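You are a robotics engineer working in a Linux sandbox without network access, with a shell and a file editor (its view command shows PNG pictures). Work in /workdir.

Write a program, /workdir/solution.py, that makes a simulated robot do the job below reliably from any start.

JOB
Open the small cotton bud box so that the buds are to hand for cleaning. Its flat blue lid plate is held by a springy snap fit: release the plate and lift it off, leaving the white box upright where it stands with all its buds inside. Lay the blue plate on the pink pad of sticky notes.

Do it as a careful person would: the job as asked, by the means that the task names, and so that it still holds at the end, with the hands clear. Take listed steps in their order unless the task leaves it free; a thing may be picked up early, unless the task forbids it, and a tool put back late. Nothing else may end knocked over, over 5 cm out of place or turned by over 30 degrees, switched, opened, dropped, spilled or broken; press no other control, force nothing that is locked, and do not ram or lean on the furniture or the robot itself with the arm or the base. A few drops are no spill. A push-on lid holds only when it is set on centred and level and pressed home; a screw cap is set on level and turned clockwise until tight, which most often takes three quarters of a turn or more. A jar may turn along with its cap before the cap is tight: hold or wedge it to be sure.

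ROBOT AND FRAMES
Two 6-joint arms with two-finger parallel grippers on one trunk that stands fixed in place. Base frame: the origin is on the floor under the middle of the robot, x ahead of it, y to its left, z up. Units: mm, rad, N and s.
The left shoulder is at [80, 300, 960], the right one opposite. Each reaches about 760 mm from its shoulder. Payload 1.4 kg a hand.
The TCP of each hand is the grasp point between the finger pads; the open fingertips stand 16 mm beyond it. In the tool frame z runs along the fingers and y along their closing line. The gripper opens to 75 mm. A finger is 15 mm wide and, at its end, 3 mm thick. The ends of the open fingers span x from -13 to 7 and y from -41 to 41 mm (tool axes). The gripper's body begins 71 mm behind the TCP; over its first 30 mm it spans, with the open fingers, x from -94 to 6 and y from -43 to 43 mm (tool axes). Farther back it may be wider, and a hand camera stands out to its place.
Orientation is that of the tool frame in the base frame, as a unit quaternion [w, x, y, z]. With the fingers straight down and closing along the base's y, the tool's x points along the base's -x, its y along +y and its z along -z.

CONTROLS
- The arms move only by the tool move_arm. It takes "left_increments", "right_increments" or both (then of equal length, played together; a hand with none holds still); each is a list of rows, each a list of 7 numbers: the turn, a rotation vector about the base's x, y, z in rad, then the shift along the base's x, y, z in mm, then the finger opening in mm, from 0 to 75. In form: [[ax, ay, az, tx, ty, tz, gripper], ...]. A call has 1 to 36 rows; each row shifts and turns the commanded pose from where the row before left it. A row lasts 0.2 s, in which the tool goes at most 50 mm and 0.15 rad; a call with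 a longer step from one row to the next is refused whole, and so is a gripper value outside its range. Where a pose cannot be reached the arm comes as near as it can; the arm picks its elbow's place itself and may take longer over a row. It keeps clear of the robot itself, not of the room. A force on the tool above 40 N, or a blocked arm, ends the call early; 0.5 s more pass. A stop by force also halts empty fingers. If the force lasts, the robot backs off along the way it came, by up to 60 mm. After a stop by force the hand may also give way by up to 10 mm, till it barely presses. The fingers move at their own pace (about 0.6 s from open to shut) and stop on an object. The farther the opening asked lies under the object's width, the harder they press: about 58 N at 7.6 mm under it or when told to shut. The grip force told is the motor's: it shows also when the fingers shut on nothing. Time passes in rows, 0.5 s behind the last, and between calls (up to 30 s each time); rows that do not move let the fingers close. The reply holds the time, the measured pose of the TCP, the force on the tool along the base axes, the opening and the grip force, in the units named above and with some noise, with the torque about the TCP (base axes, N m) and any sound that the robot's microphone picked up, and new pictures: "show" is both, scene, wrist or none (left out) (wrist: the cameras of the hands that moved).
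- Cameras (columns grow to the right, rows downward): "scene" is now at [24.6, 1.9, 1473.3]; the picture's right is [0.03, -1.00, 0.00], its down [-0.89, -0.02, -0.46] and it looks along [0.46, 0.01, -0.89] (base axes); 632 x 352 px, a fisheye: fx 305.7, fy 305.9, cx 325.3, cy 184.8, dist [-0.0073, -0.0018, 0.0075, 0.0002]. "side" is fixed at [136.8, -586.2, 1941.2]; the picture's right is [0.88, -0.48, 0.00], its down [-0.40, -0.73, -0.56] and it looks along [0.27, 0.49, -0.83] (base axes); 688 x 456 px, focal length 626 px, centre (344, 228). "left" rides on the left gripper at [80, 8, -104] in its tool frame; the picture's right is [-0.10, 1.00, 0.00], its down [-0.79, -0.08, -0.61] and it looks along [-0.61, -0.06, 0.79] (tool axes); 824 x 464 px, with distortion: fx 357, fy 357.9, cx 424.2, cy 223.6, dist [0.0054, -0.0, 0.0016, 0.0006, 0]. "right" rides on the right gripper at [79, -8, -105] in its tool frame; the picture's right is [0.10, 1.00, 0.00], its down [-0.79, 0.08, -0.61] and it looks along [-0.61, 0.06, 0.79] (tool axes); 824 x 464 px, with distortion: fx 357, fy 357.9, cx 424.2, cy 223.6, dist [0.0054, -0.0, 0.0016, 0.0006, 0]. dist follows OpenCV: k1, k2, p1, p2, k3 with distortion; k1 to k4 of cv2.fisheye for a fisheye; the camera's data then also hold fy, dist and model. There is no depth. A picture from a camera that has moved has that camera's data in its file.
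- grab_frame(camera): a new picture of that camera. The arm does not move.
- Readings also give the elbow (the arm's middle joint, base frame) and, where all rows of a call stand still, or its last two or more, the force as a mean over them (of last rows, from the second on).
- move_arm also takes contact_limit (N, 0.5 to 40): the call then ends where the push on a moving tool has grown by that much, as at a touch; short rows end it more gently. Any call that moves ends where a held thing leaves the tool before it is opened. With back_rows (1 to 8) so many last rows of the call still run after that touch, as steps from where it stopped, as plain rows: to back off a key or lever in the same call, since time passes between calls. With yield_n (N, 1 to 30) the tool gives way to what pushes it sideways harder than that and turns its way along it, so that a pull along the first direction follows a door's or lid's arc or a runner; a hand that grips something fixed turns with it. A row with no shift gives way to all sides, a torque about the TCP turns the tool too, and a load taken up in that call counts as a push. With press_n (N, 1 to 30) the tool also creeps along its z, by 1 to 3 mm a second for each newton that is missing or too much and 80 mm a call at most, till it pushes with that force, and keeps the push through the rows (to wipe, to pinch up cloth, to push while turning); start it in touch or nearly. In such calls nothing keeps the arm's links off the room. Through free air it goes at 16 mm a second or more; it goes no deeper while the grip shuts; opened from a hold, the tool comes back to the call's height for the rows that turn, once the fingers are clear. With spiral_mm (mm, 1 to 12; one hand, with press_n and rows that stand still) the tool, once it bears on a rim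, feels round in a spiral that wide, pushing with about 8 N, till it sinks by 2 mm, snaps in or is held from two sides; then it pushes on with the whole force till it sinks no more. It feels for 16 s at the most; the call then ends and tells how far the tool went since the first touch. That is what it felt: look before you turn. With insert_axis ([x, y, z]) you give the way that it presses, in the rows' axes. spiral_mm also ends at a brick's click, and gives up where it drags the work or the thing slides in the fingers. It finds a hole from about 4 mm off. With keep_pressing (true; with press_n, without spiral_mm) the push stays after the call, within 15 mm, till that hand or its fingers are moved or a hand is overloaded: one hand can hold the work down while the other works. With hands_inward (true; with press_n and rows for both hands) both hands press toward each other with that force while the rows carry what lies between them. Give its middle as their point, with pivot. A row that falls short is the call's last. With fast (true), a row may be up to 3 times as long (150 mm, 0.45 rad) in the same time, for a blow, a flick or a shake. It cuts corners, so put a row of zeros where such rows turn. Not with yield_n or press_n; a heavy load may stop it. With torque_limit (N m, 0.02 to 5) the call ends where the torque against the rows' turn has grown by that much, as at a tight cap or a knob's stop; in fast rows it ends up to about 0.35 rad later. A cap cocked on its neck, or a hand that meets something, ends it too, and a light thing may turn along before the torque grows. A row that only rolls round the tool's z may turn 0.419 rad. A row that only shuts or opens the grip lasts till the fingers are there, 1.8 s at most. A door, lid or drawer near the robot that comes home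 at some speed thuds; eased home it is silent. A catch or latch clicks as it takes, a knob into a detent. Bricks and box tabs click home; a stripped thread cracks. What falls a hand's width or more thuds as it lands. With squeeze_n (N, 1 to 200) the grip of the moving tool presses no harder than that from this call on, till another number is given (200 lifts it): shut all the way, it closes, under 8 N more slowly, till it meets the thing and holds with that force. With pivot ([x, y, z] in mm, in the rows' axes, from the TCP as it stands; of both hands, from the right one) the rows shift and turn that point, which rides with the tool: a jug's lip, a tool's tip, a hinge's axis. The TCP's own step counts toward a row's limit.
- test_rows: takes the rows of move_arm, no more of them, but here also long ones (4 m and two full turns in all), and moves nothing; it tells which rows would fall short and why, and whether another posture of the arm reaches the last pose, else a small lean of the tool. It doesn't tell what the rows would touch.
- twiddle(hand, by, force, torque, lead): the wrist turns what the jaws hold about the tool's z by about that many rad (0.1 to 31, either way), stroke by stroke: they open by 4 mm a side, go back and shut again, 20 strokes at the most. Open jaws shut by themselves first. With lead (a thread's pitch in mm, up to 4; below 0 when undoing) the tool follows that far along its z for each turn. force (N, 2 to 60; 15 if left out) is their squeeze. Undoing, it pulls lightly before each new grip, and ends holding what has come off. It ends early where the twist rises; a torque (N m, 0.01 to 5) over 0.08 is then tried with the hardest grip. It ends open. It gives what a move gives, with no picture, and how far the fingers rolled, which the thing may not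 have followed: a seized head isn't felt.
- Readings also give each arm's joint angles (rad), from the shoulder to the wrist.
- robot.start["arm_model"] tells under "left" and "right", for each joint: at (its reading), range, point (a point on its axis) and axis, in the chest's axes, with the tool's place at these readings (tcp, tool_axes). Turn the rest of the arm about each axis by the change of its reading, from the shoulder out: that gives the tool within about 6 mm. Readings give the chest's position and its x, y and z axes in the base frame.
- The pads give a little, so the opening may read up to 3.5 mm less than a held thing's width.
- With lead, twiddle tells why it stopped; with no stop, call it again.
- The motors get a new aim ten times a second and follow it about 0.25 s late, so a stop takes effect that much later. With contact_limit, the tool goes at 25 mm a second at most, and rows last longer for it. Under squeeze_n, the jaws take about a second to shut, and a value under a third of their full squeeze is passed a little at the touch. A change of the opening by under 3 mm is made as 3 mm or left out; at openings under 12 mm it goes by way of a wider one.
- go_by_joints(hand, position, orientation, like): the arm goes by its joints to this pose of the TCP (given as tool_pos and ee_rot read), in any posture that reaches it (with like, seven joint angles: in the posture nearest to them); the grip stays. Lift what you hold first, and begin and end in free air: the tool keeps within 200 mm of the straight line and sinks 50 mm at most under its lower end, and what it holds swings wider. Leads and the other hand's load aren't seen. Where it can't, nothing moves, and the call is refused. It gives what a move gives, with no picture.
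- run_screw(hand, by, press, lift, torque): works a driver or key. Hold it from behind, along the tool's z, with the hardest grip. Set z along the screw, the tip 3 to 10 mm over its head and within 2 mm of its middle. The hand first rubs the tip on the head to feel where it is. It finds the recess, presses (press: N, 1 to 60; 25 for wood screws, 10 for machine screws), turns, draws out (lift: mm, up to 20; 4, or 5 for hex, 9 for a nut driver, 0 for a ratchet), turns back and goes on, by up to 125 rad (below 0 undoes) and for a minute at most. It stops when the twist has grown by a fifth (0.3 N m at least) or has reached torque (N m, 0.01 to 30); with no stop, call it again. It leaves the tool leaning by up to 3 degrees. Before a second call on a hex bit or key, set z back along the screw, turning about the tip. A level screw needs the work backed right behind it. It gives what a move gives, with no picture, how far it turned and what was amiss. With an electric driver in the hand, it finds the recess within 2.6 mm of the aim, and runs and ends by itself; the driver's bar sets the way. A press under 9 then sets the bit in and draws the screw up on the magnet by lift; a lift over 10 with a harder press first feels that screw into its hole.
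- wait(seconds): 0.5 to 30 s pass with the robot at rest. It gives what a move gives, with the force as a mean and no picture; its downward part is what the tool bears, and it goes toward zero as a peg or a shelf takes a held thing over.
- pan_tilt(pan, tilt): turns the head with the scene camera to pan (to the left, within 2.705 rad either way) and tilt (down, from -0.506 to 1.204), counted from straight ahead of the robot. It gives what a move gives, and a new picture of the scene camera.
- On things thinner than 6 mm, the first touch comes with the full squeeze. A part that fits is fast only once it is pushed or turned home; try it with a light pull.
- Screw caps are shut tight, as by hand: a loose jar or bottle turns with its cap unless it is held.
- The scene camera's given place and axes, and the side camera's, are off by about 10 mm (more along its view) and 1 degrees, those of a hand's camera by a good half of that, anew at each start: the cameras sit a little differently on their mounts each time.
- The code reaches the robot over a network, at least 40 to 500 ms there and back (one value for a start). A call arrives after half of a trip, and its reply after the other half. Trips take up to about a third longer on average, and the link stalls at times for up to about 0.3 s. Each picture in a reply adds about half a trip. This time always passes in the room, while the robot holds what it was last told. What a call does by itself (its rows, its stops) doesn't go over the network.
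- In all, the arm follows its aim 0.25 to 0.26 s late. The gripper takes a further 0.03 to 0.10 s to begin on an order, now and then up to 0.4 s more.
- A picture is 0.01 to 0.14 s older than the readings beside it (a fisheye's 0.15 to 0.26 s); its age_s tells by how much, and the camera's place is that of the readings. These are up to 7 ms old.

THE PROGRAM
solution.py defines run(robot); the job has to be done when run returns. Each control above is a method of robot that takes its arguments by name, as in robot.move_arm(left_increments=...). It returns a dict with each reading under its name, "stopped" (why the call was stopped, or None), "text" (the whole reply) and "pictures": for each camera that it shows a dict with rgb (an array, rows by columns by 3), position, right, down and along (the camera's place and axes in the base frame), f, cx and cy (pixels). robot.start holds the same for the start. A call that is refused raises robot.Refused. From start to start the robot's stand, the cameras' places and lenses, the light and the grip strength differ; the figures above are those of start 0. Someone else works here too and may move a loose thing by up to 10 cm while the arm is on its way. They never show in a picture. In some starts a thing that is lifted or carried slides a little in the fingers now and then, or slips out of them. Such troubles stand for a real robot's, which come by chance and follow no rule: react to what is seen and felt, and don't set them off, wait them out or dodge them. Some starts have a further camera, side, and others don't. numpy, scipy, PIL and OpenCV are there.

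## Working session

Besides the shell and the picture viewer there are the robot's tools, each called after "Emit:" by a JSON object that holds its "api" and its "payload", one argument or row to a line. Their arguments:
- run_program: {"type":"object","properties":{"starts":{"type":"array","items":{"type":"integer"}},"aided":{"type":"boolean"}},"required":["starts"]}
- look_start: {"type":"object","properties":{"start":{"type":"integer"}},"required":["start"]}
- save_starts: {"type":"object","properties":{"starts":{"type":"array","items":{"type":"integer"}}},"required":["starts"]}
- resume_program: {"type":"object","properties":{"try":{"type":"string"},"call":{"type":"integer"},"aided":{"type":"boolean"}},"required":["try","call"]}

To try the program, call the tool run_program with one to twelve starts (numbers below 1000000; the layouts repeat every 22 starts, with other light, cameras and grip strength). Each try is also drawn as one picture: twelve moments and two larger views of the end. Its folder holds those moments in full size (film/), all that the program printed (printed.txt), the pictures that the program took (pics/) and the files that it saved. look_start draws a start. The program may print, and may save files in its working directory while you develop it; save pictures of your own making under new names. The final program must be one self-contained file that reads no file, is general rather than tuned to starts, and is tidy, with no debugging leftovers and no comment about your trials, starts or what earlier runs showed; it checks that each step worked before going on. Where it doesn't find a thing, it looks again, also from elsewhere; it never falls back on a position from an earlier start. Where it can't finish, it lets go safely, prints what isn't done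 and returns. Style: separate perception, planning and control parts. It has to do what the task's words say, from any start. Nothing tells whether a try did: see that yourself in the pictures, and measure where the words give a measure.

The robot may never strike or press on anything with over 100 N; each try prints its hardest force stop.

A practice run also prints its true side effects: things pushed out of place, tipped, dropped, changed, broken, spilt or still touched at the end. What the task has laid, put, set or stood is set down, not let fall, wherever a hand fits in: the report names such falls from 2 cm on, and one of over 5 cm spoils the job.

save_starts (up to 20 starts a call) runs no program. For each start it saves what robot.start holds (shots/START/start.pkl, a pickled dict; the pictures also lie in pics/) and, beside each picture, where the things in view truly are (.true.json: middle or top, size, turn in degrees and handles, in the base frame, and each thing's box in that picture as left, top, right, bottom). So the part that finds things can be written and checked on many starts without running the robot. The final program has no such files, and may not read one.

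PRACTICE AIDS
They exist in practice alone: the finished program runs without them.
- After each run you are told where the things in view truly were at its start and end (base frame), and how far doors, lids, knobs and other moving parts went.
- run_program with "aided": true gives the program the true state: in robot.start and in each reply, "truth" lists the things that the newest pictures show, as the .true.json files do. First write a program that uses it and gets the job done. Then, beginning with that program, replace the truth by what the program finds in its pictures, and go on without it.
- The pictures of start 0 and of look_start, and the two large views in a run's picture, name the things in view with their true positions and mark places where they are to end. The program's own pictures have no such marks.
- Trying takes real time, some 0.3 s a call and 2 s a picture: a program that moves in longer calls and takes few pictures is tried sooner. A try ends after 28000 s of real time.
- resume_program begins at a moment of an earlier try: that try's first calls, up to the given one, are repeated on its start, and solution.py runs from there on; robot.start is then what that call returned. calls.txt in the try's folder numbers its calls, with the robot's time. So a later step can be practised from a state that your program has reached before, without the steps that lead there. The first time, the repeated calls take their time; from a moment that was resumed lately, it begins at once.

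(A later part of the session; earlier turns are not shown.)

```bash
cd /workdir && ls && cat mk.sh && wc -l solution.py src/*.py && sed -n 1,360p solution.py
```

```text
an1.py
body.py
crop.py
devlib.py
dl.sh
ed.py
geo.py
kin.py
lg.sh
list.py
m0.png
m1.png
mk.sh
mont.py
old
pics
pnp.py
runs
shots
solution.py
src
st.py
start0
t1.py
t10.py
t11.py
t12.py
t13.py
t14.py
t15.py
t16.py
t17.py
t18.py
t19.py
t2.py
t20.py
t21.py
t22.py
t23.py
t24.py
t25.py
t26.py
t27.py
t28.py
t29.py
t3.py
t30.py
t31.py
t32.py
t33.py
t34.py
t35.py
t4.py
t5.py
t6.py
t7.py
t8.py
t9.py
vis.py
# mk.sh [verbosity | final]
cd /workdir; cat src/a_geom.py src/b_perc.py src/c_arm.py src/d_plan.py src/e_job.py > solution.py
if [ "$1" != final ]; then sed "s/VERBOSE/${1:-1}/" src/z_dev.py >> solution.py; [ -n "$2" ] && cat $2 >> solution.py; fi
python -c "import ast;ast.parse(open('solution.py').read());import solution"
  1035 solution.py
    83 src/a_geom.py
   303 src/b_perc.py
   183 src/c_arm.py
   116 src/d_plan.py
   350 src/e_job.py
    57 src/x_drop.py
    17 src/x_force.py
    28 src/x_move.py
    76 src/z_dev.py
  2248 total
"""Opens the cotton bud box and lays its blue lid plate on the pink pad.

One hand (the holder) grips the box by its walls, just under the plate. The other (the prier) sets its shut
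fingers against a long wall and opens them, so that the upper one lifts the plate's brim out of the snap fit
and props it up. The holder then takes the plate by its edges and lays it on the pad.
"""
from collections import namedtuple

import cv2
import numpy as np
from scipy.ndimage import map_coordinates
from scipy.optimize import least_squares
from scipy.spatial.transform import Rotation


class Setback(Exception):
    """A step did not work."""


# ---------------------------------------------------------------- geometry
# Poses are 4 x 4 matrices; lengths are in mm. A thing's frame lies in the middle of its top face,
# with x along its length, away from the robot.

LEVEL_TOOL = np.array([[0., 0., 1.], [0., 1., 0.], [-1., 0., 0.]])  # fingers ahead, camera below
FINGERTIP = np.array([5.0, 0.0, 16.0])  # midway between the fingers' corners on the camera's side (tool frame)
TIP_THICKNESS = 2.6
OPEN = 75.0


def pose(position=(0, 0, 0), rotation=np.eye(3)):
    result = np.eye(4)
    result[:3, :3], result[:3, 3] = rotation, position
    return result


def turn(vector):
    return Rotation.from_rotvec(vector).as_matrix()


def turn_between(start, end):
    """Rotation vector, in the outer frame, that leads from one pose to another."""
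    return Rotation.from_matrix(end[:3, :3] @ start[:3, :3].T).as_rotvec()


def apply(frame, points):
    return np.asarray(points, float) @ frame[:3, :3].T + frame[:3, 3]


def within(frame, points):
    """Points of the outer frame, as seen from a pose."""
    return (np.asarray(points, float) - frame[:3, 3]) @ frame[:3, :3]


def nudged(frame, shift=(0, 0, 0), spin=(0, 0, 0)):
    """The pose shifted along, and turned in place about, the outer frame's axes."""
    return pose(frame[:3, 3] + shift, turn(spin) @ frame[:3, :3])


def swung(frame, rotation, centre):
    """The pose turned about a point of the outer frame."""
    return pose(centre + rotation @ (frame[:3, 3] - centre), rotation @ frame[:3, :3])


def levelled(frame):
    return pose(frame[:3, 3], turn([0, 0, np.arctan2(frame[1, 0], frame[0, 0])]))


def distance(first, second):
    return np.linalg.norm(first[:3, 3] - second[:3, 3])


def tip_pose(position, pitch, yaw=0.0, roll=0.0):
    """Tool pose with the fingertips at a place. Degrees: pitch below the level, yaw to the left, roll."""
    axes = Rotation.from_euler("ZYX", [yaw, pitch, roll], degrees=True).as_matrix() @ LEVEL_TOOL
    return pose(position - axes @ FINGERTIP, axes)


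def block_corners(size):
    length, width, height = size
    return np.array([(a * length / 2, b * width / 2, z) for z in (0, -height)
                     for a, b in ((-1, -1), (1, -1), (1, 1), (-1, 1))])


# -------------------------------------------------------------- perception

class View:
    """A picture with its camera model; `correction` leads from the camera's given pose to its true one."""

    def __init__(self, picture, correction=np.eye(4)):
        self.rgb = picture["rgb"].astype(np.float32)
        self.light = cv2.GaussianBlur(self.rgb.mean(2), (0, 0), 0.7)
        self.cast = np.median((self.rgb[..., 1] + 12) / (self.rgb[..., 0] + 12))  # usual green over red
        axes = np.array([picture["right"], picture["down"], picture["along"]], float).T
        self.pose = correction @ pose(picture["position"], Rotation.from_matrix(axes).as_matrix())
        self.eye = self.pose[:3, 3]
        self.matrix = np.array([[picture["f"], 0, picture["cx"]],
                                [0, picture.get("fy", picture["f"]), picture["cy"]], [0, 0, 1]], float)
        self.dist = np.array(picture.get("dist", np.zeros(5)), float)
        self.lens = cv2.fisheye if picture.get("model") == "fisheye" else cv2

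    def project(self, points):
        local = within(self.pose, np.atleast_2d(points))[None]
        return self.lens.projectPoints(local, np.zeros(3), np.zeros(3), self.matrix, self.dist)[0].reshape(-1, 2)

    def rays(self, pixels):
        """Directions through these pixels, scaled to a depth of one."""
        flat = self.lens.undistortPoints(np.array(pixels, float).reshape(1, -1, 2), self.matrix, self.dist)
        return np.insert(flat.reshape(-1, 2), 2, 1, axis=1) @ self.pose[:3, :3].T

    def shows(self, pixels):
        """Which of these pixels lie clear of the picture's border."""
        return np.all((pixels > 3) & (pixels < np.array(self.light.shape[::-1]) - 4), axis=-1)

    def over_red(self, layer):
        return np.log((layer + 12) / (self.rgb[..., 0] + 12) / self.cast)

    def blueness(self):
        """How far green and blue both exceed red, beyond the picture's cast; about 0.5 on the lid, in light or shade."""
        return self.over_red(self.rgb[..., 1:].min(2))

    def pinkness(self):
        """How far red exceeds green; about 0.3 on the pad."""
        return -self.over_red(self.rgb[..., 1])


Thing = namedtuple("Thing", "name size colour level")
LID = Thing("blue plate", (92.0, 68.0, 1.5), View.blueness, 0.2)
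PAD = Thing("pink pad", (76.0, 76.0, 10.0), View.pinkness, 0.18)
LID_FRONT, LID_SIDE = -LID.size[0] / 2, LID.size[1] / 2
LID_HEIGHT = 4.5   # with the plug under the plate
BOX_HEIGHT = 24.0  # with the lid on
BOX_WIDTH = 66.0
WORK_SPACE = np.array([[300, -550, 680], [950, 550, 1080]])


def sample(image, pixels):
    return map_coordinates(image, [pixels[..., 1], pixels[..., 0]], order=1, mode="nearest")


def patches(colour, level, least_area):
    """Pixel lists of the connected patches in which a colour map exceeds a level."""
    mask = (cv2.GaussianBlur(colour, (0, 0), 0.8) > level).astype(np.uint8)
    count, labels, stats, _ = cv2.connectedComponentsWithStats(mask)
    return [np.argwhere(labels == i)[:, ::-1].astype(float) for i in range(1, count)
            if stats[i, cv2.CC_STAT_AREA] >= least_area]


def trimmed(view, pixels):
    """A patch with its blurred border redrawn half way between its own colour and that of its surroundings."""
    mask = np.zeros(view.light.shape, np.uint8)
    mask[tuple(np.int32(pixels).T[::-1])] = 1
    near, far = (cv2.dilate(mask, np.ones((size, size))) > 0 for size in (3, 7))
    inside, outside = np.median(view.rgb[mask > 0], axis=0), np.median(view.rgb[far & ~near], axis=0)
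    return np.argwhere(near & ((view.rgb - (inside + outside) / 2) @ (inside - outside) > 0))[:, ::-1].astype(float)


def spot(view, thing, least_fill=0.7):
    """Rough pose of a level thing anywhere in a view from above, or None. Its size tells its distance."""
    colour, (length, width, _) = thing.colour(view), thing.size
    found = []
    for patch in patches(colour, thing.level, 80):
        pixels = trimmed(view, patch)
        if len(pixels) < 60:
            continue
        rays = view.rays(pixels)
        if rays[:, 2].max() > -0.1 or not view.shows(pixels).all():
            continue
        flat = np.float32(1000 * rays[:, :2] / -rays[:, 2:])
        middle, sides, angle = cv2.minAreaRect(flat)
        if sides[0] < sides[1]:
            sides, angle = sides[::-1], angle + 90
        fill = len(pixels) / (cv2.contourArea(cv2.convexHull(np.float32(pixels))) + 1)
        square = cv2.contourArea(cv2.convexHull(flat)) / (sides[0] * sides[1] + 1e-6)
        stretch = abs(np.log(sides[0] / (sides[1] + 1e-6) * width / length))
        if fill < least_fill or square < 0.8 or stretch > 0.3:
            continue
        period = 90 if length == width else 180
        yaw = np.radians((angle + period / 2) % period - period / 2)
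        place = view.eye + np.sqrt(length * width / (sides[0] * sides[1])) * np.r_[middle, -1000]
        if np.all((WORK_SPACE[0] < place) & (place < WORK_SPACE[1])):
            found.append((square - stretch + np.median(sample(colour, pixels)), pose(place, turn([0, 0, yaw]))))
    return max(found, key=lambda entry: entry[0])[1] if found else None


def varied(guess, view, change):
    """A thing's pose when the camera is off by a turn (rad) and the thing's place by a shift."""
    return nudged(swung(guess, turn(change[:3]), view.eye), change[3:])


def visible_corners(view, frame, size):
    """Corners of those faces of a block that face the camera, save its underside."""
    eye, corners = within(frame, view.eye), block_corners(size)
    facing = (corners[:, :2] * np.sign(eye[:2]) > 0) & (np.abs(eye[:2]) > np.array(size[:2]) / 2)
    keep = facing.any(1) | ((corners[:, 2] == 0) & (eye[2] > 0))
    return corners[keep] if keep.any() else corners


def fit_extent(view, pixels, size, guess, spread):
    """Change of a block's pose that makes it reach as far as a patch in all directions, and the misfit in pixels."""
    angles = np.linspace(0, 2 * np.pi, 24, endpoint=False)
    directions = np.array([np.cos(angles), np.sin(angles)])
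    extent = (pixels @ directions).max(0) + 0.5
    cut_off = ~view.shows(pixels[(pixels @ directions).argmax(0)])

    def misfit(change):
        frame = varied(guess, view, change)
        beyond = (view.project(apply(frame, visible_corners(view, frame, size))) @ directions).max(0) - extent
        return np.where(cut_off, np.minimum(beyond, 0), beyond)

    change = least_squares(lambda c: np.r_[misfit(c), c / spread], np.zeros(6), x_scale=spread).x
    return change, np.sqrt(np.mean(misfit(change) ** 2))


def outline_samples(view, frame, size):
    """Points (block frame) along a block's outline in the picture, with their outward normals and weights."""
    corners = visible_corners(view, frame, size)
    pixels = view.project(apply(frame, corners))
    hull = cv2.convexHull(pixels.astype(np.float32), returnPoints=False).ravel()
    points, normals, weights = [], [], []
    for a, b in zip(hull, np.roll(hull, -1)):
        along = pixels[b] - pixels[a]
        length = np.linalg.norm(along)
        if not 1.5 < length < 2000:
            continue
        normal = np.array([along[1], -along[0]]) / length
        normal *= np.sign(normal @ (pixels[a] - pixels.mean(0)))
        for part in np.linspace(3 / length, 1 - 3 / length, int(length / 3)) if length > 12 else [0.5]:
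            points.append(corners[a] + part * (corners[b] - corners[a]))
            normals.append(normal)
            weights.append(1.0 if length > 12 else 2.5)
    return np.array(points), np.array(normals), np.array(weights)


def fit_outline(view, colour, thing, guess, change, spread):
    """Refines a change of pose on the colour edges round a thing. Also gives the share of its outline found."""
    layers = [cv2.GaussianBlur(layer, (0, 0), 0.7) for layer in (colour, view.rgb[..., 0].copy(), view.rgb[..., 2].copy())]
    dark = 0.3 * np.median(view.light)
    for reach in (5.0, 3.5, 2.5, 2.5):
        frame = varied(guess, view, change)
        points, normals, weights = outline_samples(view, frame, thing.size)
        if len(points) < 10:
            return change, 0.0
        pixels = view.project(apply(frame, points))
        steps = np.arange(-reach, reach + 0.01, 0.25)
        lines = pixels[:, None] + steps[None, :, None] * normals[:, None]
        fall, red, blue = (sample(layer, lines - 1.5 * normals[:, None]) - sample(layer, lines + 1.5 * normals[:, None])
                           for layer in layers)
        strength = np.sqrt(np.clip(fall, 0, None)) * np.hypot(red, blue)
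        crest = np.clip(strength - 0.6 * strength.max(1, keepdims=True), 0, None) + 1e-9
        edges = pixels + normals * ((crest * steps).sum(1) / crest.sum(1))[:, None]
        good = (fall.max(1) > 0.6 * thing.level) & view.shows(pixels)
        maybe_hidden = sample(view.light, pixels + 5 * normals)[good] < dark  # it may go on behind a finger
        if good.sum() < 10:
            return change, 0.0

        def misfit(c):
            return ((view.project(apply(varied(guess, view, c), points[good])) - edges[good]) * normals[good]).sum(1)

        def cost(c):
            error = np.minimum(misfit(c), np.where(maybe_hidden, 0, np.inf))
            return np.r_[weights[good] * error / np.sqrt(1 + np.abs(error) / 0.7), c / spread]

        change = least_squares(cost, change, x_scale=spread).x
    return change, np.sum(np.abs(misfit(change)) < 1.0) / len(points)


def locate(view, thing, guess, degrees, millimetres):
    """Pose of a thing that is expected within so much of a guess, or None."""
    colour = thing.colour(view)
    spread = np.r_[np.radians(np.broadcast_to(degrees, 3)), np.full(3, millimetres)]
    span = np.ptp(view.project(apply(guess, block_corners(thing.size))), axis=0).max()
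    best, best_share = None, 0.4
    for pixels in patches(colour, thing.level, span):
        if not 0.45 * span < np.ptp(pixels, axis=0).max() < 2.2 * span:
            continue
        change, error = fit_extent(view, pixels, thing.size, guess, spread)
        if error < 2 + 0.04 * span:
            change, share = fit_outline(view, colour, thing, guess, change, spread)
            if share > best_share:
                best, best_share = varied(guess, view, change), share
    return best


def strip_length(blue, red):
    """How many samples of a profile, taken outward, lie on the lid. A bright ground shows its end best in red."""
    end = np.argmax(np.cumsum(blue - 0.35 * np.median(blue[:len(blue) // 2])))
    near = red[max(end - 10, 0):end + 15]
    if near[-1] > 2 * near[0]:
        end += np.argmax(near > (near[0] + near[-1]) / 2) - 10.5
    return end


def front_corners(view, pixels):
    """The two ends of the lid's top front edge in a patch that shows the lid from below, or None."""
    columns = np.unique(pixels[:, 0])
    upper = np.array([pixels[pixels[:, 0] == column, 1].max() for column in columns])  # the camera hangs upside down
    keep = np.ones(len(columns), bool)
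    for _ in range(4):
        line = np.polyfit(columns[keep], upper[keep], 1)
        error = np.abs(np.polyval(line, columns) - upper)
        keep = error <= max(np.percentile(error, 70), 1.0)
    if np.median(error) > 1:
        return None

    def profile(image, places, offsets):
        return sample(image, np.stack(np.broadcast_arrays(places, np.polyval(line, places) + offsets[:, None]), axis=-1))

    red, blue = view.rgb[..., 0], view.blueness()
    offsets = np.arange(-3, 3.01, 0.25)
    rise = np.median(profile(red, columns, offsets + 0.75) - profile(red, columns, offsets - 0.75), axis=1)
    line[1] += np.average(offsets, weights=np.clip(rise - 0.6 * rise.max(), 0, None) + 1e-9)
    middle, face, ends = columns.mean(), np.arange(-2.5, -0.9, 0.5), []
    for step in (-0.25, 0.25):
        places = middle + step * np.arange(3 * len(columns))
        ends.append(middle + step * strip_length(profile(blue, places, face).mean(0), profile(red, places, face).mean(0)))
    return np.column_stack([ends, np.polyval(line, ends)])


def front_edge(view, guess, leeway):
    """The lid's pose, with its place and roll measured from its front edge; None if it is not near the guess."""
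    ends = np.array([[LID_FRONT, side * LID_SIDE, 0] for side in (-1, 1)])
    span = np.ptp(view.project(apply(guess, ends))[:, 0])
    ahead = guess[:3, 0]
    streaked = cv2.blur(view.blueness(), (7, 1))
    for pixels in sorted(patches(streaked, 0.75 * LID.level, span), key=len, reverse=True):
        corners = front_corners(view, pixels) if 0.7 * span < np.ptp(pixels[:, 0]) < 1.5 * span else None
        if corners is None:
            continue
        rays = view.rays(corners)
        rays /= (rays @ ahead)[:, None]
        across = rays[1] - rays[0]
        middle = view.eye + rays.mean(0) * LID.size[1] / (np.linalg.norm(across) + 1e-9)
        if np.linalg.norm(middle - apply(guess, ends.mean(0))) < leeway:
            across *= np.sign(across @ guess[:3, 1]) / np.linalg.norm(across)
            axes = np.column_stack([ahead, across, np.cross(ahead, across)])
            return pose(middle - axes @ ends.mean(0), axes)
    return None


def under_front_edge(view, colour, lid, depths):
    """A colour map along the lid's front edge, one row for each depth under it."""
    return np.array([sample(colour, view.project(apply(lid, [(LID_FRONT, y, -depth) for y in range(-24, 25, 2)])))
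                     for depth in depths])


def underside_shows(view, lid):
    """Whether the blue underside of the brim is seen from below, rather than the box's white wall."""
    return np.median(under_front_edge(view, view.blueness(), lid, [2.5])) > 0.4 * LID.level


def pad_shows(view, lid):
    """Whether the pad is seen right under the front edge of a lid at this pose."""
    pink = under_front_edge(view, view.pinkness(), lid, range(2, 22)) > PAD.level
    return np.sum(pink.mean(1) > 0.8) >= 3


def pad_round(view, lid):
    """Whether the pad is seen along part of the lid's outline."""
    points, normals, _ = outline_samples(view, lid, LID.size)
    return np.mean(sample(view.pinkness(), view.project(apply(lid, points)) + 3 * normals) > PAD.level) > 0.15
```

```bash
cd /workdir && sed -n 360,700p solution.py
```

```text
    return np.mean(sample(view.pinkness(), view.project(apply(lid, points)) + 3 * normals) > PAD.level) > 0.15


def camera_shift(view, tool, opening):
    """How far a hand camera sits from its given place (tool axes), told by where it sees the fingertips."""
    half = np.array([0, (opening + TIP_THICKNESS) / 2, 0])
    rays = []
    for tip in (FINGERTIP - half, FINGERTIP + half):
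        expected, root = view.project(apply(tool, [tip, tip - [8, 0, 30]]))
        outward = (expected - root) / np.linalg.norm(expected - root)
        corner = np.int32(expected) - 55
        window = view.light[corner[1]:corner[1] + 110, corner[0]:corner[0] + 110]
        finger, behind = np.percentile(window, [3, 70])
        dark = patches(-window, -(finger + behind) / 2, 150)
        if behind < 1.6 * finger or not dark:
            return None
        pixels = max(dark, key=len) + corner
        reach = pixels @ outward
        end = pixels[reach > reach.max() - 2.0]
        if np.ptp(end, axis=0).max() > 14:
            return None
        rays.append(view.rays([end.mean(0) + 1.2 * outward])[0] @ tool[:3, :3])
    depths = np.linalg.lstsq(np.column_stack([-rays[0], rays[1]]), 2 * half, rcond=None)[0]
    shift = FINGERTIP - (depths[0] * rays[0] + depths[1] * rays[1]) / 2 - within(tool, view.eye)
    return shift if np.linalg.norm(shift) < 30 else None


# ----------------------------------------------------------------- control

class Kinematics:
    """The six moving joints of one arm, from the robot's own model of it."""

    def __init__(self, start, hand):
        model = start["arm_model"][hand]
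        self.used = [i for i, axis in enumerate(model["axis"]) if np.any(axis)]
        axes = np.array(model["axis"], float)[self.used]
        self.axes = axes / np.linalg.norm(axes, axis=1, keepdims=True)
        self.points = np.array(model["point"], float)[self.used]
        self.rest = np.array(model["at"], float)[self.used]
        self.low, self.high = np.array(model["range"], float)[self.used].T
        self.chest = pose(start["chest position"], np.array(start["chest axes"], float).T)
        self.tool = pose(model["tcp"], Rotation.from_matrix(np.array(model["tool_axes"]).T).as_matrix())

    def forward(self, angles):
        """Tool pose and its Jacobian."""
        frame, axes, points = self.chest, [], []
        for axis, point, rotation in zip(self.axes, self.points, turn(self.axes * (angles - self.rest)[:, None])):
            axes.append(frame[:3, :3] @ axis)
            points.append(apply(frame, point))
            frame = frame @ pose(point - rotation @ point, rotation)
        frame = frame @ self.tool
        return frame, np.vstack([np.cross(axes, frame[:3, 3] - np.array(points)).T, np.array(axes).T])

    def inverse(self, target, angles):
        """Joint angles for a tool pose, sought from the given ones, and how far off they leave it."""
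        scale = np.array([1, 1, 1, 200, 200, 200.0])
        for _ in range(40):
            frame, jacobian = self.forward(angles)
            error = scale * np.r_[target[:3, 3] - frame[:3, 3], turn_between(frame, target)]
            if np.linalg.norm(error) < 0.01:
                break
            jacobian = scale[:, None] * jacobian
            step = np.linalg.solve(jacobian.T @ jacobian + 4 * np.eye(6), jacobian.T @ error)
            angles = np.clip(angles + step * min(1, 0.3 / np.abs(step).max()), self.low, self.high)
        return angles, np.linalg.norm(error)


class Link:
    """The robot, with its newest readings and all that its microphone has heard."""

    def __init__(self, robot):
        self.robot, self.reply, self.sounds = robot, robot.start, []

    def call(self, name, **arguments):
        try:
            self.reply = {**self.reply, "stopped": None, **getattr(self.robot, name)(**arguments)}
        except self.robot.Refused as refusal:
            raise Setback(f"{name} was refused ({refusal})") from None
        for line in self.reply["text"].splitlines():
            if line.startswith("heard:"):
                self.sounds += line.replace(",", " ").split()[1:]
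        return self.reply

    def look_round(self, pan, tilt):
        self.call("pan_tilt", pan=pan, tilt=tilt)
        self.call("wait", seconds=0.5)
        return View(self.call("grab_frame", camera="scene")["pictures"]["scene"])


class Arm:
    """One arm with its gripper and camera.

    Each joint is commanded ahead by as much as its friction holds it back. The hand lies a few degrees from
    how it is read; `skew` holds that turn. Poses given to and by the methods are the hand's true ones.
    """

    FRICTION = np.array([4.5, 17.0, 11.0, 10.0, 7.0, 3.0]) / 1000  # rad
    STIFFNESS = np.array([80.0, 80.0, 80.0, 10.0, 10.0, 10.0])     # N m / rad

    def __init__(self, link, hand):
        self.link, self.hand = link, hand
        self.side = 1 if hand == "left" else -1
        self.model = Kinematics(link.reply, hand)
        self.command = self.reading()
        self.opening = OPEN
        self.camera_shift = np.zeros(3)
        self.skew = np.eye(3)
        self.lag = np.array([-self.FRICTION, self.FRICTION])

    def read(self, name):
        return self.link.reply[f"{self.hand}_{name}"]

    def reading(self):
        w, x, y, z = self.read("ee_rot")
        return pose(self.read("tool_pos"), Rotation.from_quat([x, y, z, w]).as_matrix())

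    def tip(self):
        return apply(self.reading(), FINGERTIP)

    def tool(self):
        return swung(self.reading(), self.skew, self.tip())

    def as_read(self, frame):
        return swung(frame, self.skew.T, apply(frame, FINGERTIP))

    def angles(self, reading):
        return self.model.inverse(reading, np.array(self.read("joint angles"))[self.model.used])[0]

    def look(self):
        picture = self.link.call("grab_frame", camera=self.hand)["pictures"][self.hand]
        return View(picture, self.tool() @ pose(self.camera_shift) @ np.linalg.inv(self.reading()))

    def level_by(self, frame):
        """Learns the skew from a level thing that was just seen at this pose. Gives the thing's true pose."""
        rotation = levelled(frame)[:3, :3] @ frame[:3, :3].T
        self.skew = rotation @ self.skew
        return swung(frame, rotation, self.tip())

    def send(self, commands, **options):
        """Plays commanded poses, one a row."""
        rows, last = [], self.command
        for command in commands:
            spin, shift = turn_between(last, command), command[:3, 3] - last[:3, 3]
            parts = int(max(np.linalg.norm(spin) / 0.145, np.linalg.norm(shift) / 48)) + 1
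            rows += [[*map(float, spin / parts), *map(float, shift / parts), self.opening]] * parts
            last = command
        for first in range(0, len(rows), 36):
            reply = self.link.call("move_arm", **{f"{self.hand}_increments": rows[first:first + 36]}, **options)
            if reply["stopped"]:
                self.command = self.reading()
                raise Setback(f"the {self.hand} arm was stopped ({reply['stopped']})")
        self.command = last

    def joint_path(self, target, step):
        """Joint angles along the straight way from where the tool is to a pose; None if it leaves the arm's reach."""
        start, target = self.reading(), self.as_read(target)
        path = [self.angles(start)]
        shift, spin = target[:3, 3] - start[:3, 3], turn_between(start, target)
        count = int(max(np.linalg.norm(shift), 250 * np.linalg.norm(spin)) / step) + 1
        for part in np.arange(1, count + 1) / count:
            angles, error = self.model.inverse(nudged(start, part * shift, part * spin), path[-1])
            if error > 1:
                return None
            path.append(angles)

    def can_reach(self, target, spare=0.0):
        return self.joint_path(nudged(target, (spare, 0, 0)), 40) is not None

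    def move(self, target, step=25.0, learn=False):
        """Straight to a pose, `step` mm a row. A move through free air can also tell how far the joints lag."""
        path = self.joint_path(target, step)
        if path is None:
            raise Setback(f"the {self.hand} hand cannot reach {np.round(target[:3, 3])}")
        side, commands = np.zeros(6), []
        for before, angles in zip(path, path[1:]):
            side = np.clip(side + (angles - before) / 0.0012, -1, 1)
            commands.append(self.model.forward(angles + self.lag.mean(0) + side * (self.lag[1] - self.lag[0]) / 2)[0])
        self.send(commands + commands[-1:])
        if learn:
            angles = self.angles(self.reading())
            behind = self.angles(self.command) - angles
            for joint in np.flatnonzero((np.abs(side) == 1) & ((angles - path[0]) * side > 0.005)):
                index = int(side[joint] > 0)
                self.lag[index, joint] += np.clip(0.6 * (behind[joint] - self.lag[index, joint]), -0.006, 0.006)

    def swing(self, target):
        """To a pose by the joints, for where the straight way would leave their ranges."""
        start, end = self.angles(self.command), self.model.inverse(target, self.model.rest)[0]
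        self.send([self.model.forward(start + (end - start) * part)[0] for part in np.linspace(0, 1, 25)[1:]])

    def slide(self, shift, step):
        """Shifts the command as it stands, so that a stroke goes on with the same lag and play in the joints."""
        count = int(np.linalg.norm(shift) / step) + 1
        self.send([nudged(self.command, np.multiply(shift, min(row / count, 1))) for row in range(1, count + 2)])

    def bear(self, target, force=(0, 0, 0), moment=(0, 0, 0)):
        """Commands a pose plus what makes the soft joints press there (N and N m, base axes)."""
        angles = self.angles(self.as_read(target))
        give = self.model.forward(angles)[1].T @ np.r_[np.array(force) / 1000, moment] / self.STIFFNESS
        start, end = self.angles(self.command), angles + self.lag.mean(0) + give
        self.send([self.model.forward(start + (end - start) * part)[0] for part in np.linspace(0, 1, 5)[1:]])

    def grip(self, opening, squeeze=200, rows=1):
        """Sets the fingers; gives the opening that they come to."""
        self.opening = float(opening)
        self.send([self.command] * rows, squeeze_n=squeeze)
        return self.read("grip_width")


# ---------------------------------------------------------------- planning
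# Places are those of the fingertips. Unless told otherwise, they are in the frame of the thing worked on.
# `side` is 1 for the left hand and -1 for the right one. Angles are in degrees.

ATTEMPTS = 6
HEAD_POSES = [(0.0, 0.85), (0.4, 0.85), (-0.4, 0.85), (0.0, 0.6), (0.0, 1.1)]  # pan and tilt, rad
LEAST_BOX_LEVEL = 65.0  # above the pad; the hand camera hangs under the level fingers

WALL_PITCH = 9.0
WALL_GRIP_X = LID_FRONT + 3.5  # the tapered fingers reach the walls and still pass under the plate's corners

PRY_X, PRY_Z = -2.0, -13.0
PRY_ANGLES = [(2, 54, 78), (2, 50, 76), (2, 46, 74), (2, 42, 70)]  # pitch, yaw and roll
PRY_FAR_VIEWS = [(-115, 10, 90), (-140, -10, 80), (-125, 50, 110)]
PRY_NEAR_VIEWS = [(-55, 20, 60), (-70, 10, 70), (-80, 30, 60)]
PRY_STEPS = [(5, 16), (9, 17), (13, 20), (17, 23), (21, 25)]  # an opening, and the one that props a plate freed by then
PRY_LOADS = [(6.0, 2.5), (6.8, 3.5), (6.8, 4.5)]  # N, round by round: the box on its support, the prier on the wall
PRY_LEVER = 0.036  # m, from the box's middle to where the brim is lifted

LIGHT_SQUEEZE, FIRM_SQUEEZE, PIVOT_SQUEEZE = 14, 45, 5  # N
LANDING_PITCH = 42.0  # keeps the hand camera above the desk

# A grasp of the plate by its long edges: the hand's pitch, where it first looks from, and its stroke.
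# The one from the front stays short of where the prier props the plate.
Grasp = namedtuple("Grasp", "pitch lookout stroke")
FROM_FRONT = Grasp(16.0, (-66, 0, 26), [(-61, 0, 22), (-41, 0, 2), (-29, 0, -10)])
FROM_ABOVE = Grasp(46.0, (-45, 0, 45), [(-35, 0, 38), (-20, 0, 11), (-10, 0, -7)])


def choose_holder(lid):
    """The left hand holds, unless the box stands on the robot's right."""
    return "left" if lid[1, 3] > -40 else "right"


def rest_poses(side):
    """Base frame: the way up from the start, and poses aside of the work that show the fingertips against the wall."""
    way_up = tip_pose((421, 300 * side, 963), 70)
    return way_up, [tip_pose((574, 227 * side, 1071), pitch, yaw * side) for pitch, yaw in ((15, -10), (8, 5), (20, -20))]


def viewpoints(frame, places):
    """Poses from which the hand camera sees a thing, each turned towards it. A place is (back, aside, up, pitch)."""
    return [levelled(frame) @ tip_pose((-back, aside, up), pitch, -np.degrees(np.arctan2(aside, back + 130)))
            for back, aside, up, pitch in places]


def far_views(frame):
    return viewpoints(frame, [(180, 0, 80, 42), (180, 0, 60, 35), (170, 50, 70, 38), (170, -50, 70, 38), (220, 0, 40, 28)])


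def near_views(frame):
    return viewpoints(frame, [(115, 0, 55, 33), (125, 0, 55, 28), (125, 25, 55, 28), (125, -25, 55, 28)])


def steep_views(frame):
    return viewpoints(frame, [(80, 0, 80, 50), (110, 0, 115, 52), (80, 35, 85, 50), (80, -35, 85, 50), (90, 0, 70, 44)])


def search_views(pad, box):
    """They show the desk round the pad, and then the box's support."""
    over_desk = [(130, 0, 120, 64), (130, 90, 120, 64), (130, -90, 120, 64), (170, 0, 90, 55)]
    return viewpoints(pad, over_desk) + viewpoints(box, [(170, 0, 80, 42)])


def rolled_views(prier, lid, places):
    """Like viewpoints, for the rolled hand of the prier. A place is (along the box, out from its middle, up)."""
    side = prier.side
    return [levelled(lid) @ tip_pose((x, out * side, z), 12, -52 * side, -75 * side) for x, out, z in places]


def wall_stroke(x):
    """Start, check and end of the way to the grip on the walls, which ends on the box's support."""
    return [(LID_FRONT - 30, 0, 10 - BOX_HEIGHT), (LID_FRONT - 5, 0, 2.5 - BOX_HEIGHT), (x, 0, -0.5 - BOX_HEIGHT)]


def pry_poses(prier, lid):
    """Gives the prier's pose for a place (along the box, out from its middle, up): the fingers lie one above
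    the other and point as squarely at the long wall as the arm's reach allows."""
    def poser(pitch, yaw, roll):
        return lambda x, out, z: tip_pose((x, out * prier.side, z), pitch, -yaw * prier.side, -roll * prier.side)

    for angles in PRY_ANGLES:
        if prier.can_reach(lid @ poser(*angles)(PRY_X, LID_SIDE - 4, PRY_Z), 10):
            return poser(*angles)
    raise Setback("the box's long wall is out of reach")


def choose_grip(arms, lid):
    """The arm, and the plate's pose from the end to be taken, for a plate that lies about."""
    ends = [end for end in (lid, lid @ pose(rotation=turn([0, 0, np.pi]))) if end[0, 0] > -0.25]

    def awkwardness(way):
        arm, end = way
        return abs(arm.side * (np.arctan2(end[1, 0], end[0, 0]) - end[1, 3] / 400) + 0.7)

    for arm, end in sorted(((arm, end) for arm in arms for end in ends), key=awkwardness):
        if arm.can_reach(end @ tip_pose(FROM_ABOVE.stroke[-1], FROM_ABOVE.pitch)):
            return arm, end
    raise Setback("the plate lies out of reach")


def landing_place(arm, pad):
    """Where the plate is to lie: square with the pad if the arm reaches that, else turned as suits the arm."""
    turned = [pose(pad[:3, 3], turn([0, 0, np.radians(-yaw * arm.side)])) for yaw in (0, 15, 30, 45)]
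    for place in [pad] + turned:
        if all(arm.can_reach(place @ tip_pose((-10, 0, z), FROM_ABOVE.pitch)) for z in (0, 60)):
            return place
    raise Setback("the pad lies out of reach")


def landing_arc(grasp, pitch):
    """The way down to the pad, on which the plate's lower end does not slide while it tips level."""
    x, tilt = grasp.stroke[-1][0], pitch - grasp.pitch
    reach = PAD.size[0] / 2 - x + 5
    angles = np.radians(np.linspace(1.25 * tilt + 4, 0, int(tilt / 10) + 2))
    return np.column_stack([x - 2 + reach * (1 - np.cos(angles)), 0 * angles, reach * np.sin(angles) - 1])
# --------------------------------------------------------------------- job

class Job:
    NARROWEST = 58.0  # the opening asked for in each grip

    def __init__(self, robot):
        self.link = Link(robot)
        self.arms = [Arm(self.link, hand) for hand in ("left", "right")]
        self.holder, self.prier = self.arms
        self.ready = False
        self.box = None    # the pose of its lid when shut
        self.pad = None    # its pose as last seen
        self.grasp = None  # in which the plate is carried

    def latched(self):
```

```bash
cd /workdir && sed -n 700,1040p solution.py; cat ed.py; awk 'length>120{print FILENAME": "FNR": "length}' src/[a-e]_*.py
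```

```text
    def latched(self):
        """The snap fit pops as it lets go, and snaps as it takes again."""
        heard = [sound for sound in self.link.sounds if sound in ("pop", "snap")]
        return heard[-1:] != ["pop"]

    def plate_in_fingers(self):
        return LID.size[1] - 4 < self.holder.read("grip_width") < LID.size[1] + 3

    def carrying(self):
        return self.grasp is not None and self.plate_in_fingers()

    def give_holding_to(self, hand):
        self.holder, self.prier = sorted(self.arms, key=lambda arm: arm.hand != hand)
        self.holder.grip(OPEN)

    # Looking

    def survey(self, thing):
        """A thing's rough pose, from the first turn of the head that shows it."""
        for pan, tilt in HEAD_POSES:
            found = spot(self.link.look_round(pan, tilt), thing)
            if found is not None:
                return found
        raise Setback(f"the head's camera does not find the {thing.name}")

    def search(self):
        """The loose plate's rough pose. On its back it shows only a thin blue rim, too thin for the head's camera."""
        try:
            return self.survey(LID)
        except Setback:
            holder = self.holder
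        for target in search_views(self.pad, self.box):
            if holder.can_reach(target):
                holder.move(target, learn=True)
                found = spot(holder.look(), LID, least_fill=0.1)
                if found is not None:
                    self.withdraw(holder)
                    return found
        raise Setback("no camera finds the plate")

    def inspect(self, arm, thing, guess, views, degrees, millimetres, level=True):
        """A thing's pose as this hand sees it, from the first of the views that shows it."""
        for target in views:
            if arm.can_reach(target):
                arm.move(target, learn=True)
                found = locate(arm.look(), thing, guess, degrees, millimetres)
                if found is not None:
                    return arm.level_by(found) if level else found
        raise Setback(f"the {arm.hand} hand's camera does not find the {thing.name}")

    def measure(self, lid, leeway):
        """The lid's pose from close by: by its outline from above, by its front edge from below."""
        view = self.holder.look()
        above = within(lid, view.eye)[2] > 15
        found = locate(view, LID, lid, 3, leeway / 2) if above else front_edge(view, lid, leeway)
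        if found is None or distance(found, lid) > leeway + 5:
            raise Setback("the plate is not where it was")
        return found

    def sight_on_box(self, lid):
        lid = self.inspect(self.holder, LID, lid, far_views(lid), 6, 35)
        return self.inspect(self.holder, LID, lid, near_views(lid), (2, 2, 3), 10)

    def sight_on_pad(self, pad):
        for degrees, millimetres in (((5, 5, 10), 45), ((2, 2, 3), 10)):
            views = steep_views(landing_place(self.holder, pad))
            pad = self.inspect(self.holder, PAD, pad, views, degrees, millimetres)
        return pad

    def find_pad(self):
        """Looks for the pad where it was last seen, and failing that all round."""
        try:
            self.pad = self.sight_on_pad(self.pad)
        except Setback:
            if not self.carrying():
                raise
            self.withdraw(self.holder)
            self.pad = self.sight_on_pad(self.survey(PAD))

    # Getting ready, getting near and getting clear

    def raise_arms(self):
        for arm in self.arms:
            way_up, rests = rest_poses(arm.side)
            arm.move(way_up, learn=True)
            for rest in rests:
                arm.move(rest, learn=True)
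                shift = camera_shift(arm.look(), arm.tool(), arm.read("grip_width"))
                if shift is not None:
                    arm.camera_shift = shift
                    break
        self.ready = True

    def approach(self, lid, pitch, stroke):
        """Brings the holder's open fingers round the lid's near end. Gives the lid's pose as last seen.

        The first part of the stroke is repeated, with a better aim each time, until the camera shows it to be
        true; only then does it go on to its end. Coming always the same way, the joints' play does no harm.
        """
        holder, aim, (start, check, end) = self.holder, np.zeros(3), np.array(stroke, float)
        for count, tolerance in enumerate(np.linspace(1.0, 2.5, 8)):
            holder.move(lid @ tip_pose(start + aim, pitch), 10)
            holder.move(lid @ tip_pose(check + aim, pitch), 4)
            aim = aim + (check - within(lid, holder.tip())) / min(count + 1, 3)
            seen = self.measure(lid, 12)
            turned = np.linalg.norm(turn_between(lid, seen)) > np.radians(2.5)
            lid, off = seen, within(seen, holder.tip()) - check
            if abs(off[1]) < tolerance and np.linalg.norm(off) < tolerance + 2.5 and not turned:
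                holder.slide(lid[:3, :3] @ (end - check - off * (1, 0, 1)), 2.5)
                return lid
        raise Setback("the fingers cannot be centred on the plate")

    def withdraw(self, arm):
        """Back along the fingers, up, and aside."""
        rest = rest_poses(arm.side)[1][0]
        if distance(arm.reading(), rest) < 40:
            return
        if arm.tip()[2] < 990:
            back = nudged(arm.tool(), -40 * arm.tool()[:3, 2] + (0, 0, 8))
            up = nudged(back, (-20, 0, max(990 - apply(back, FINGERTIP)[2], 0) / 2))
            for target, step in ((back, 8), (up, 15)):
                if arm.can_reach(target):
                    arm.move(target, step)
        if arm.can_reach(rest):
            arm.move(rest)
        else:
            arm.swing(rest)

    def get_clear(self):
        """Takes the hands off everything but a plate that is safely held."""
        self.withdraw(self.prier)
        if not self.carrying():
            self.grasp = None
            self.holder.grip(OPEN)
            self.withdraw(self.holder)

    # Releasing the plate

    def sight_with_prier(self, lid):
        """The lid as the prier sees it, and the prier's poses for it. Leaves the prier waiting beside the box."""
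        prier = self.prier
        prier.grip(0)
        lid = self.inspect(prier, LID, lid, rolled_views(prier, lid, PRY_FAR_VIEWS), (6, 6, 10), 45)
        if lid[2, 3] - self.pad[2, 3] < LEAST_BOX_LEVEL:
            raise Setback("the box stands too low for the hand camera to pass")
        poser = pry_poses(prier, lid)
        lid = self.inspect(prier, LID, lid, [lid @ poser(*place) for place in PRY_NEAR_VIEWS], (2, 2, 3), 12)
        poser = pry_poses(prier, lid)
        prier.move(lid @ poser(PRY_X, 105, 25), learn=True)
        return lid, poser

    def grip_walls(self, lid):
        """Grips the box at its near end by the walls alone. Gives the lid's pose before and after."""
        holder = self.holder
        holder.move(lid @ tip_pose((LID_FRONT - 26, 0, 2), WALL_PITCH), 12, learn=True)
        before = lid = self.measure(lid, 20)
        x = WALL_GRIP_X
        for _ in range(5):
            lid = self.measure(self.approach(lid, WALL_PITCH, wall_stroke(x)), 8)
            x = within(lid, holder.tip())[0]
            width = holder.grip(self.NARROWEST, 12, rows=4)
            if BOX_WIDTH - 1.4 < width < BOX_WIDTH + 0.3 and holder.grip(self.NARROWEST - 3, rows=3) > BOX_WIDTH - 2.2:
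                return before, nudged(lid, lid[:3, 1] * within(lid, holder.tip())[1])
            x += -2.0 if width > BOX_WIDTH else 1.5
            holder.grip(OPEN)
        raise Setback("the fingers get no hold on the box's walls")

    def brace(self, lid, held, at_wall, weight, preload):
        """The holder leans the box on its support, most of all on the pried side; the hands press against each other."""
        inward, ahead = -self.prier.side * lid[:3, 1], -self.prier.side * lid[:3, 0]
        self.prier.bear(at_wall, preload / 2 * inward)
        self.holder.bear(nudged(held, spin=np.radians(1) * ahead), (0, 0, -weight) - preload * inward, weight * PRY_LEVER * ahead)
        self.prier.bear(at_wall, preload * inward)

    def ease(self, lid, preload):
        inward = -self.prier.side * lid[:3, 1]
        self.prier.bear(self.prier.tool(), preload / 2 * inward)
        self.holder.bear(self.holder.tool())
        self.prier.bear(self.prier.tool())

    def pry(self, lid, poser):
        """Opens the prier's fingers under the brim until the plate pops and stands propped up."""
        prier, held = self.prier, self.holder.tool()
        prier.move(lid @ poser(PRY_X, 70, 8), 15, learn=True)
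        for weight, preload in PRY_LOADS:
            prier.move(lid @ poser(PRY_X, LID_SIDE + 10, PRY_Z), 5)
            at_wall = lid @ poser(PRY_X, LID_SIDE - 1, PRY_Z)
            prier.move(at_wall, 3)
            self.brace(lid, held, at_wall, weight, preload)
            for opening, prop in PRY_STEPS:
                prier.grip(opening)
                if not self.latched():
                    prier.grip(prop)
                    self.ease(lid, preload)
                    return
            self.ease(lid, preload)
            prier.move(lid @ poser(PRY_X, LID_SIDE + 18, PRY_Z + 8), 4)
            prier.grip(0)
        raise Setback("the snap fit does not let go")

    def release(self, lid):
        """Frees the plate and lets go of the box. Gives the pose of the plate, which rests on the prier."""
        self.give_holding_to(choose_holder(lid))
        holder = self.holder
        prier_lid, poser = self.sight_with_prier(lid)
        lid = self.sight_on_box(prier_lid)
        if np.linalg.norm(lid[:2, 3] - prier_lid[:2, 3]) > 28:
            raise Setback("the box has been moved")
        self.box = lid
        before, lid = self.grip_walls(lid)
        self.pry(prier_lid @ pose(within(before, lid[:3, 3]) * (1, 1, 0)), poser)
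        holder.grip(OPEN)
        holder.move(nudged(holder.tool(), lid[:3, :3] @ (-20, 0, 4)), 4)
        if self.latched():
            raise Setback("the plate has snapped in again")
        return lid

    # Moving the plate

    def grip_plate(self, lid, grasp):
        """Grips the loose plate by its long edges. Gives its pose."""
        self.holder.move(lid @ tip_pose(grasp.lookout, grasp.pitch), 10, learn=True)
        lid = self.approach(self.measure(lid, 25), grasp.pitch, grasp.stroke)
        self.holder.grip(self.NARROWEST, LIGHT_SQUEEZE, rows=4)
        if self.latched():
            raise Setback("the plate has snapped in again")
        if not self.plate_in_fingers():
            self.holder.move(nudged(self.holder.tool(), (-8, 0, 8)), 3)
            raise Setback("the fingers missed the plate")
        return lid

    def take_from_box(self, lid):
        """Lifts the loose plate, makes sure that the box stays behind, and draws the plate back."""
        holder = self.holder
        lid = self.grip_plate(lid, FROM_FRONT)
        gripped = holder.tool()
        holder.move(nudged(gripped, (0, 0, 16)), 3)
        view = holder.look()
        lifted = front_edge(view, holder.tool() @ np.linalg.inv(gripped) @ lid, 15)
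        if lifted is not None and not underside_shows(view, lifted):
            holder.move(gripped, 3)
            self.link.sounds.clear()
            raise Setback("the box came along with the plate")
        self.grasp = FROM_FRONT
        holder.grip(self.NARROWEST, FIRM_SQUEEZE)
        carried = levelled(lid) @ tip_pose(np.add(FROM_FRONT.stroke[-1], (0, 0, 40)), FROM_FRONT.pitch - 3)
        holder.move(carried, 6)
        self.withdraw(self.prier)
        holder.move(nudged(carried, (-130, 0, 0)), 15)

    def take_from_desk(self, lid):
        """Takes up a plate that lies on the desk or on the pad."""
        arm, lid = choose_grip(self.arms, lid)
        self.give_holding_to(arm.hand)
        lid = self.inspect(arm, LID, lid, steep_views(lid), 10, 45, level=False)
        lid = self.inspect(arm, LID, lid, steep_views(lid), 5, 10, level=False)
        self.grip_plate(lid, FROM_ABOVE)
        self.grasp = FROM_ABOVE
        arm.grip(self.NARROWEST, FIRM_SQUEEZE)
        arm.move(nudged(arm.tool(), (0, 0, 40)), 6)

    def take_again(self):
        """Takes the loose plate from wherever it lies."""
        lid = self.search()
        if lid[2, 3] - self.pad[2, 3] > LEAST_BOX_LEVEL:
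            self.give_holding_to(choose_holder(lid))
            lid = self.inspect(self.holder, LID, lid, far_views(lid), 8, 45, level=False)
        if lid[2, 3] - self.pad[2, 3] > LEAST_BOX_LEVEL:
            self.take_from_box(self.inspect(self.holder, LID, lid, near_views(lid), 5, 10, level=False))
        else:
            self.withdraw(self.holder)
            self.take_from_desk(lid)

    def lay(self, place, on_pad=True):
        """Lowers the plate onto a place; in a light grip it tips level about its far end as that lands."""
        holder = self.holder
        pitch = max(self.grasp.pitch, LANDING_PITCH)
        arc = landing_arc(self.grasp, pitch)
        holder.move(place @ tip_pose(arc[0] + (0, 0, 25), pitch), 12, learn=True)
        if not self.carrying():
            raise Setback("the plate slipped out of the fingers")
        if on_pad and not pad_shows(holder.look(), place @ pose((0, 0, LID_HEIGHT))):
            raise Setback("the pad is no longer under the plate")
        holder.move(place @ tip_pose(arc[0], pitch), 5)
        holder.grip(self.NARROWEST, PIVOT_SQUEEZE)
        for point in arc[1:]:
            holder.move(place @ tip_pose(point, pitch), 4)
        self.grasp = None
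        holder.grip(OPEN, rows=2)
        holder.move(nudged(holder.tool(), place[:3, :3] @ (-18, 0, 26)), 5)

    def check(self, place):
        """Makes sure that the plate lies flat on the middle of the pad."""
        on_pad = place @ pose((0, 0, LID_HEIGHT))
        lid = self.inspect(self.holder, LID, on_pad, steep_views(place), (3, 3, 6), 15, level=False)
        if distance(lid, on_pad) > 18 or lid[2, 2] < np.cos(np.radians(6)) or not pad_round(self.holder.look(), lid):
            raise Setback("the plate does not lie on the pad")

    def attempt(self):
        """Does what is left of the job."""
        if not self.ready:
            self.raise_arms()
        self.get_clear()
        if self.latched():
            lid, self.pad = self.survey(LID), self.survey(PAD)
            self.take_from_box(self.release(lid))
        elif not self.carrying():
            self.take_again()
        self.find_pad()
        place = landing_place(self.holder, self.pad)
        self.lay(place)
        self.check(place)
        self.get_clear()

    def give_up(self):
        """Sets a carried plate down on the desk, where the pad was, and gets clear."""
        if self.carrying():
            self.lay(nudged(landing_place(self.holder, self.pad), (0, 0, -PAD.size[2])), on_pad=False)
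        self.get_clear()


def run(robot):
    job = Job(robot)
    for _ in range(ATTEMPTS):
        try:
            job.attempt()
        except Setback as setback:
            print(f"Setback: {setback}.")
        else:
            print("Done: the box is open and its plate lies on the pad.")
            return
    print("Not done: the box is still shut." if job.latched() else "Not done: the plate is off, but not on the pad.")
    try:
        job.give_up()
    except Setback as setback:
        print(f"The hands are not clear: {setback}.")
def sub(f,a,b):
    f='/workdir/src/'+{'a':'a_geom','b':'b_perc','c':'c_arm','d':'d_plan','e':'e_job','z':'z_dev','x':'x_drop'}[f]+'.py'
    s=open(f).read(); assert s.count(a)==1,(f,a,s.count(a)); open(f,'w').write(s.replace(a,b))
src/b_perc.py: 35: 121
src/b_perc.py: 153: 123
src/b_perc.py: 223: 121
src/b_perc.py: 232: 122
src/d_plan.py: 38: 122
src/d_plan.py: 48: 123
src/e_job.py: 183: 121
src/e_job.py: 186: 130
```

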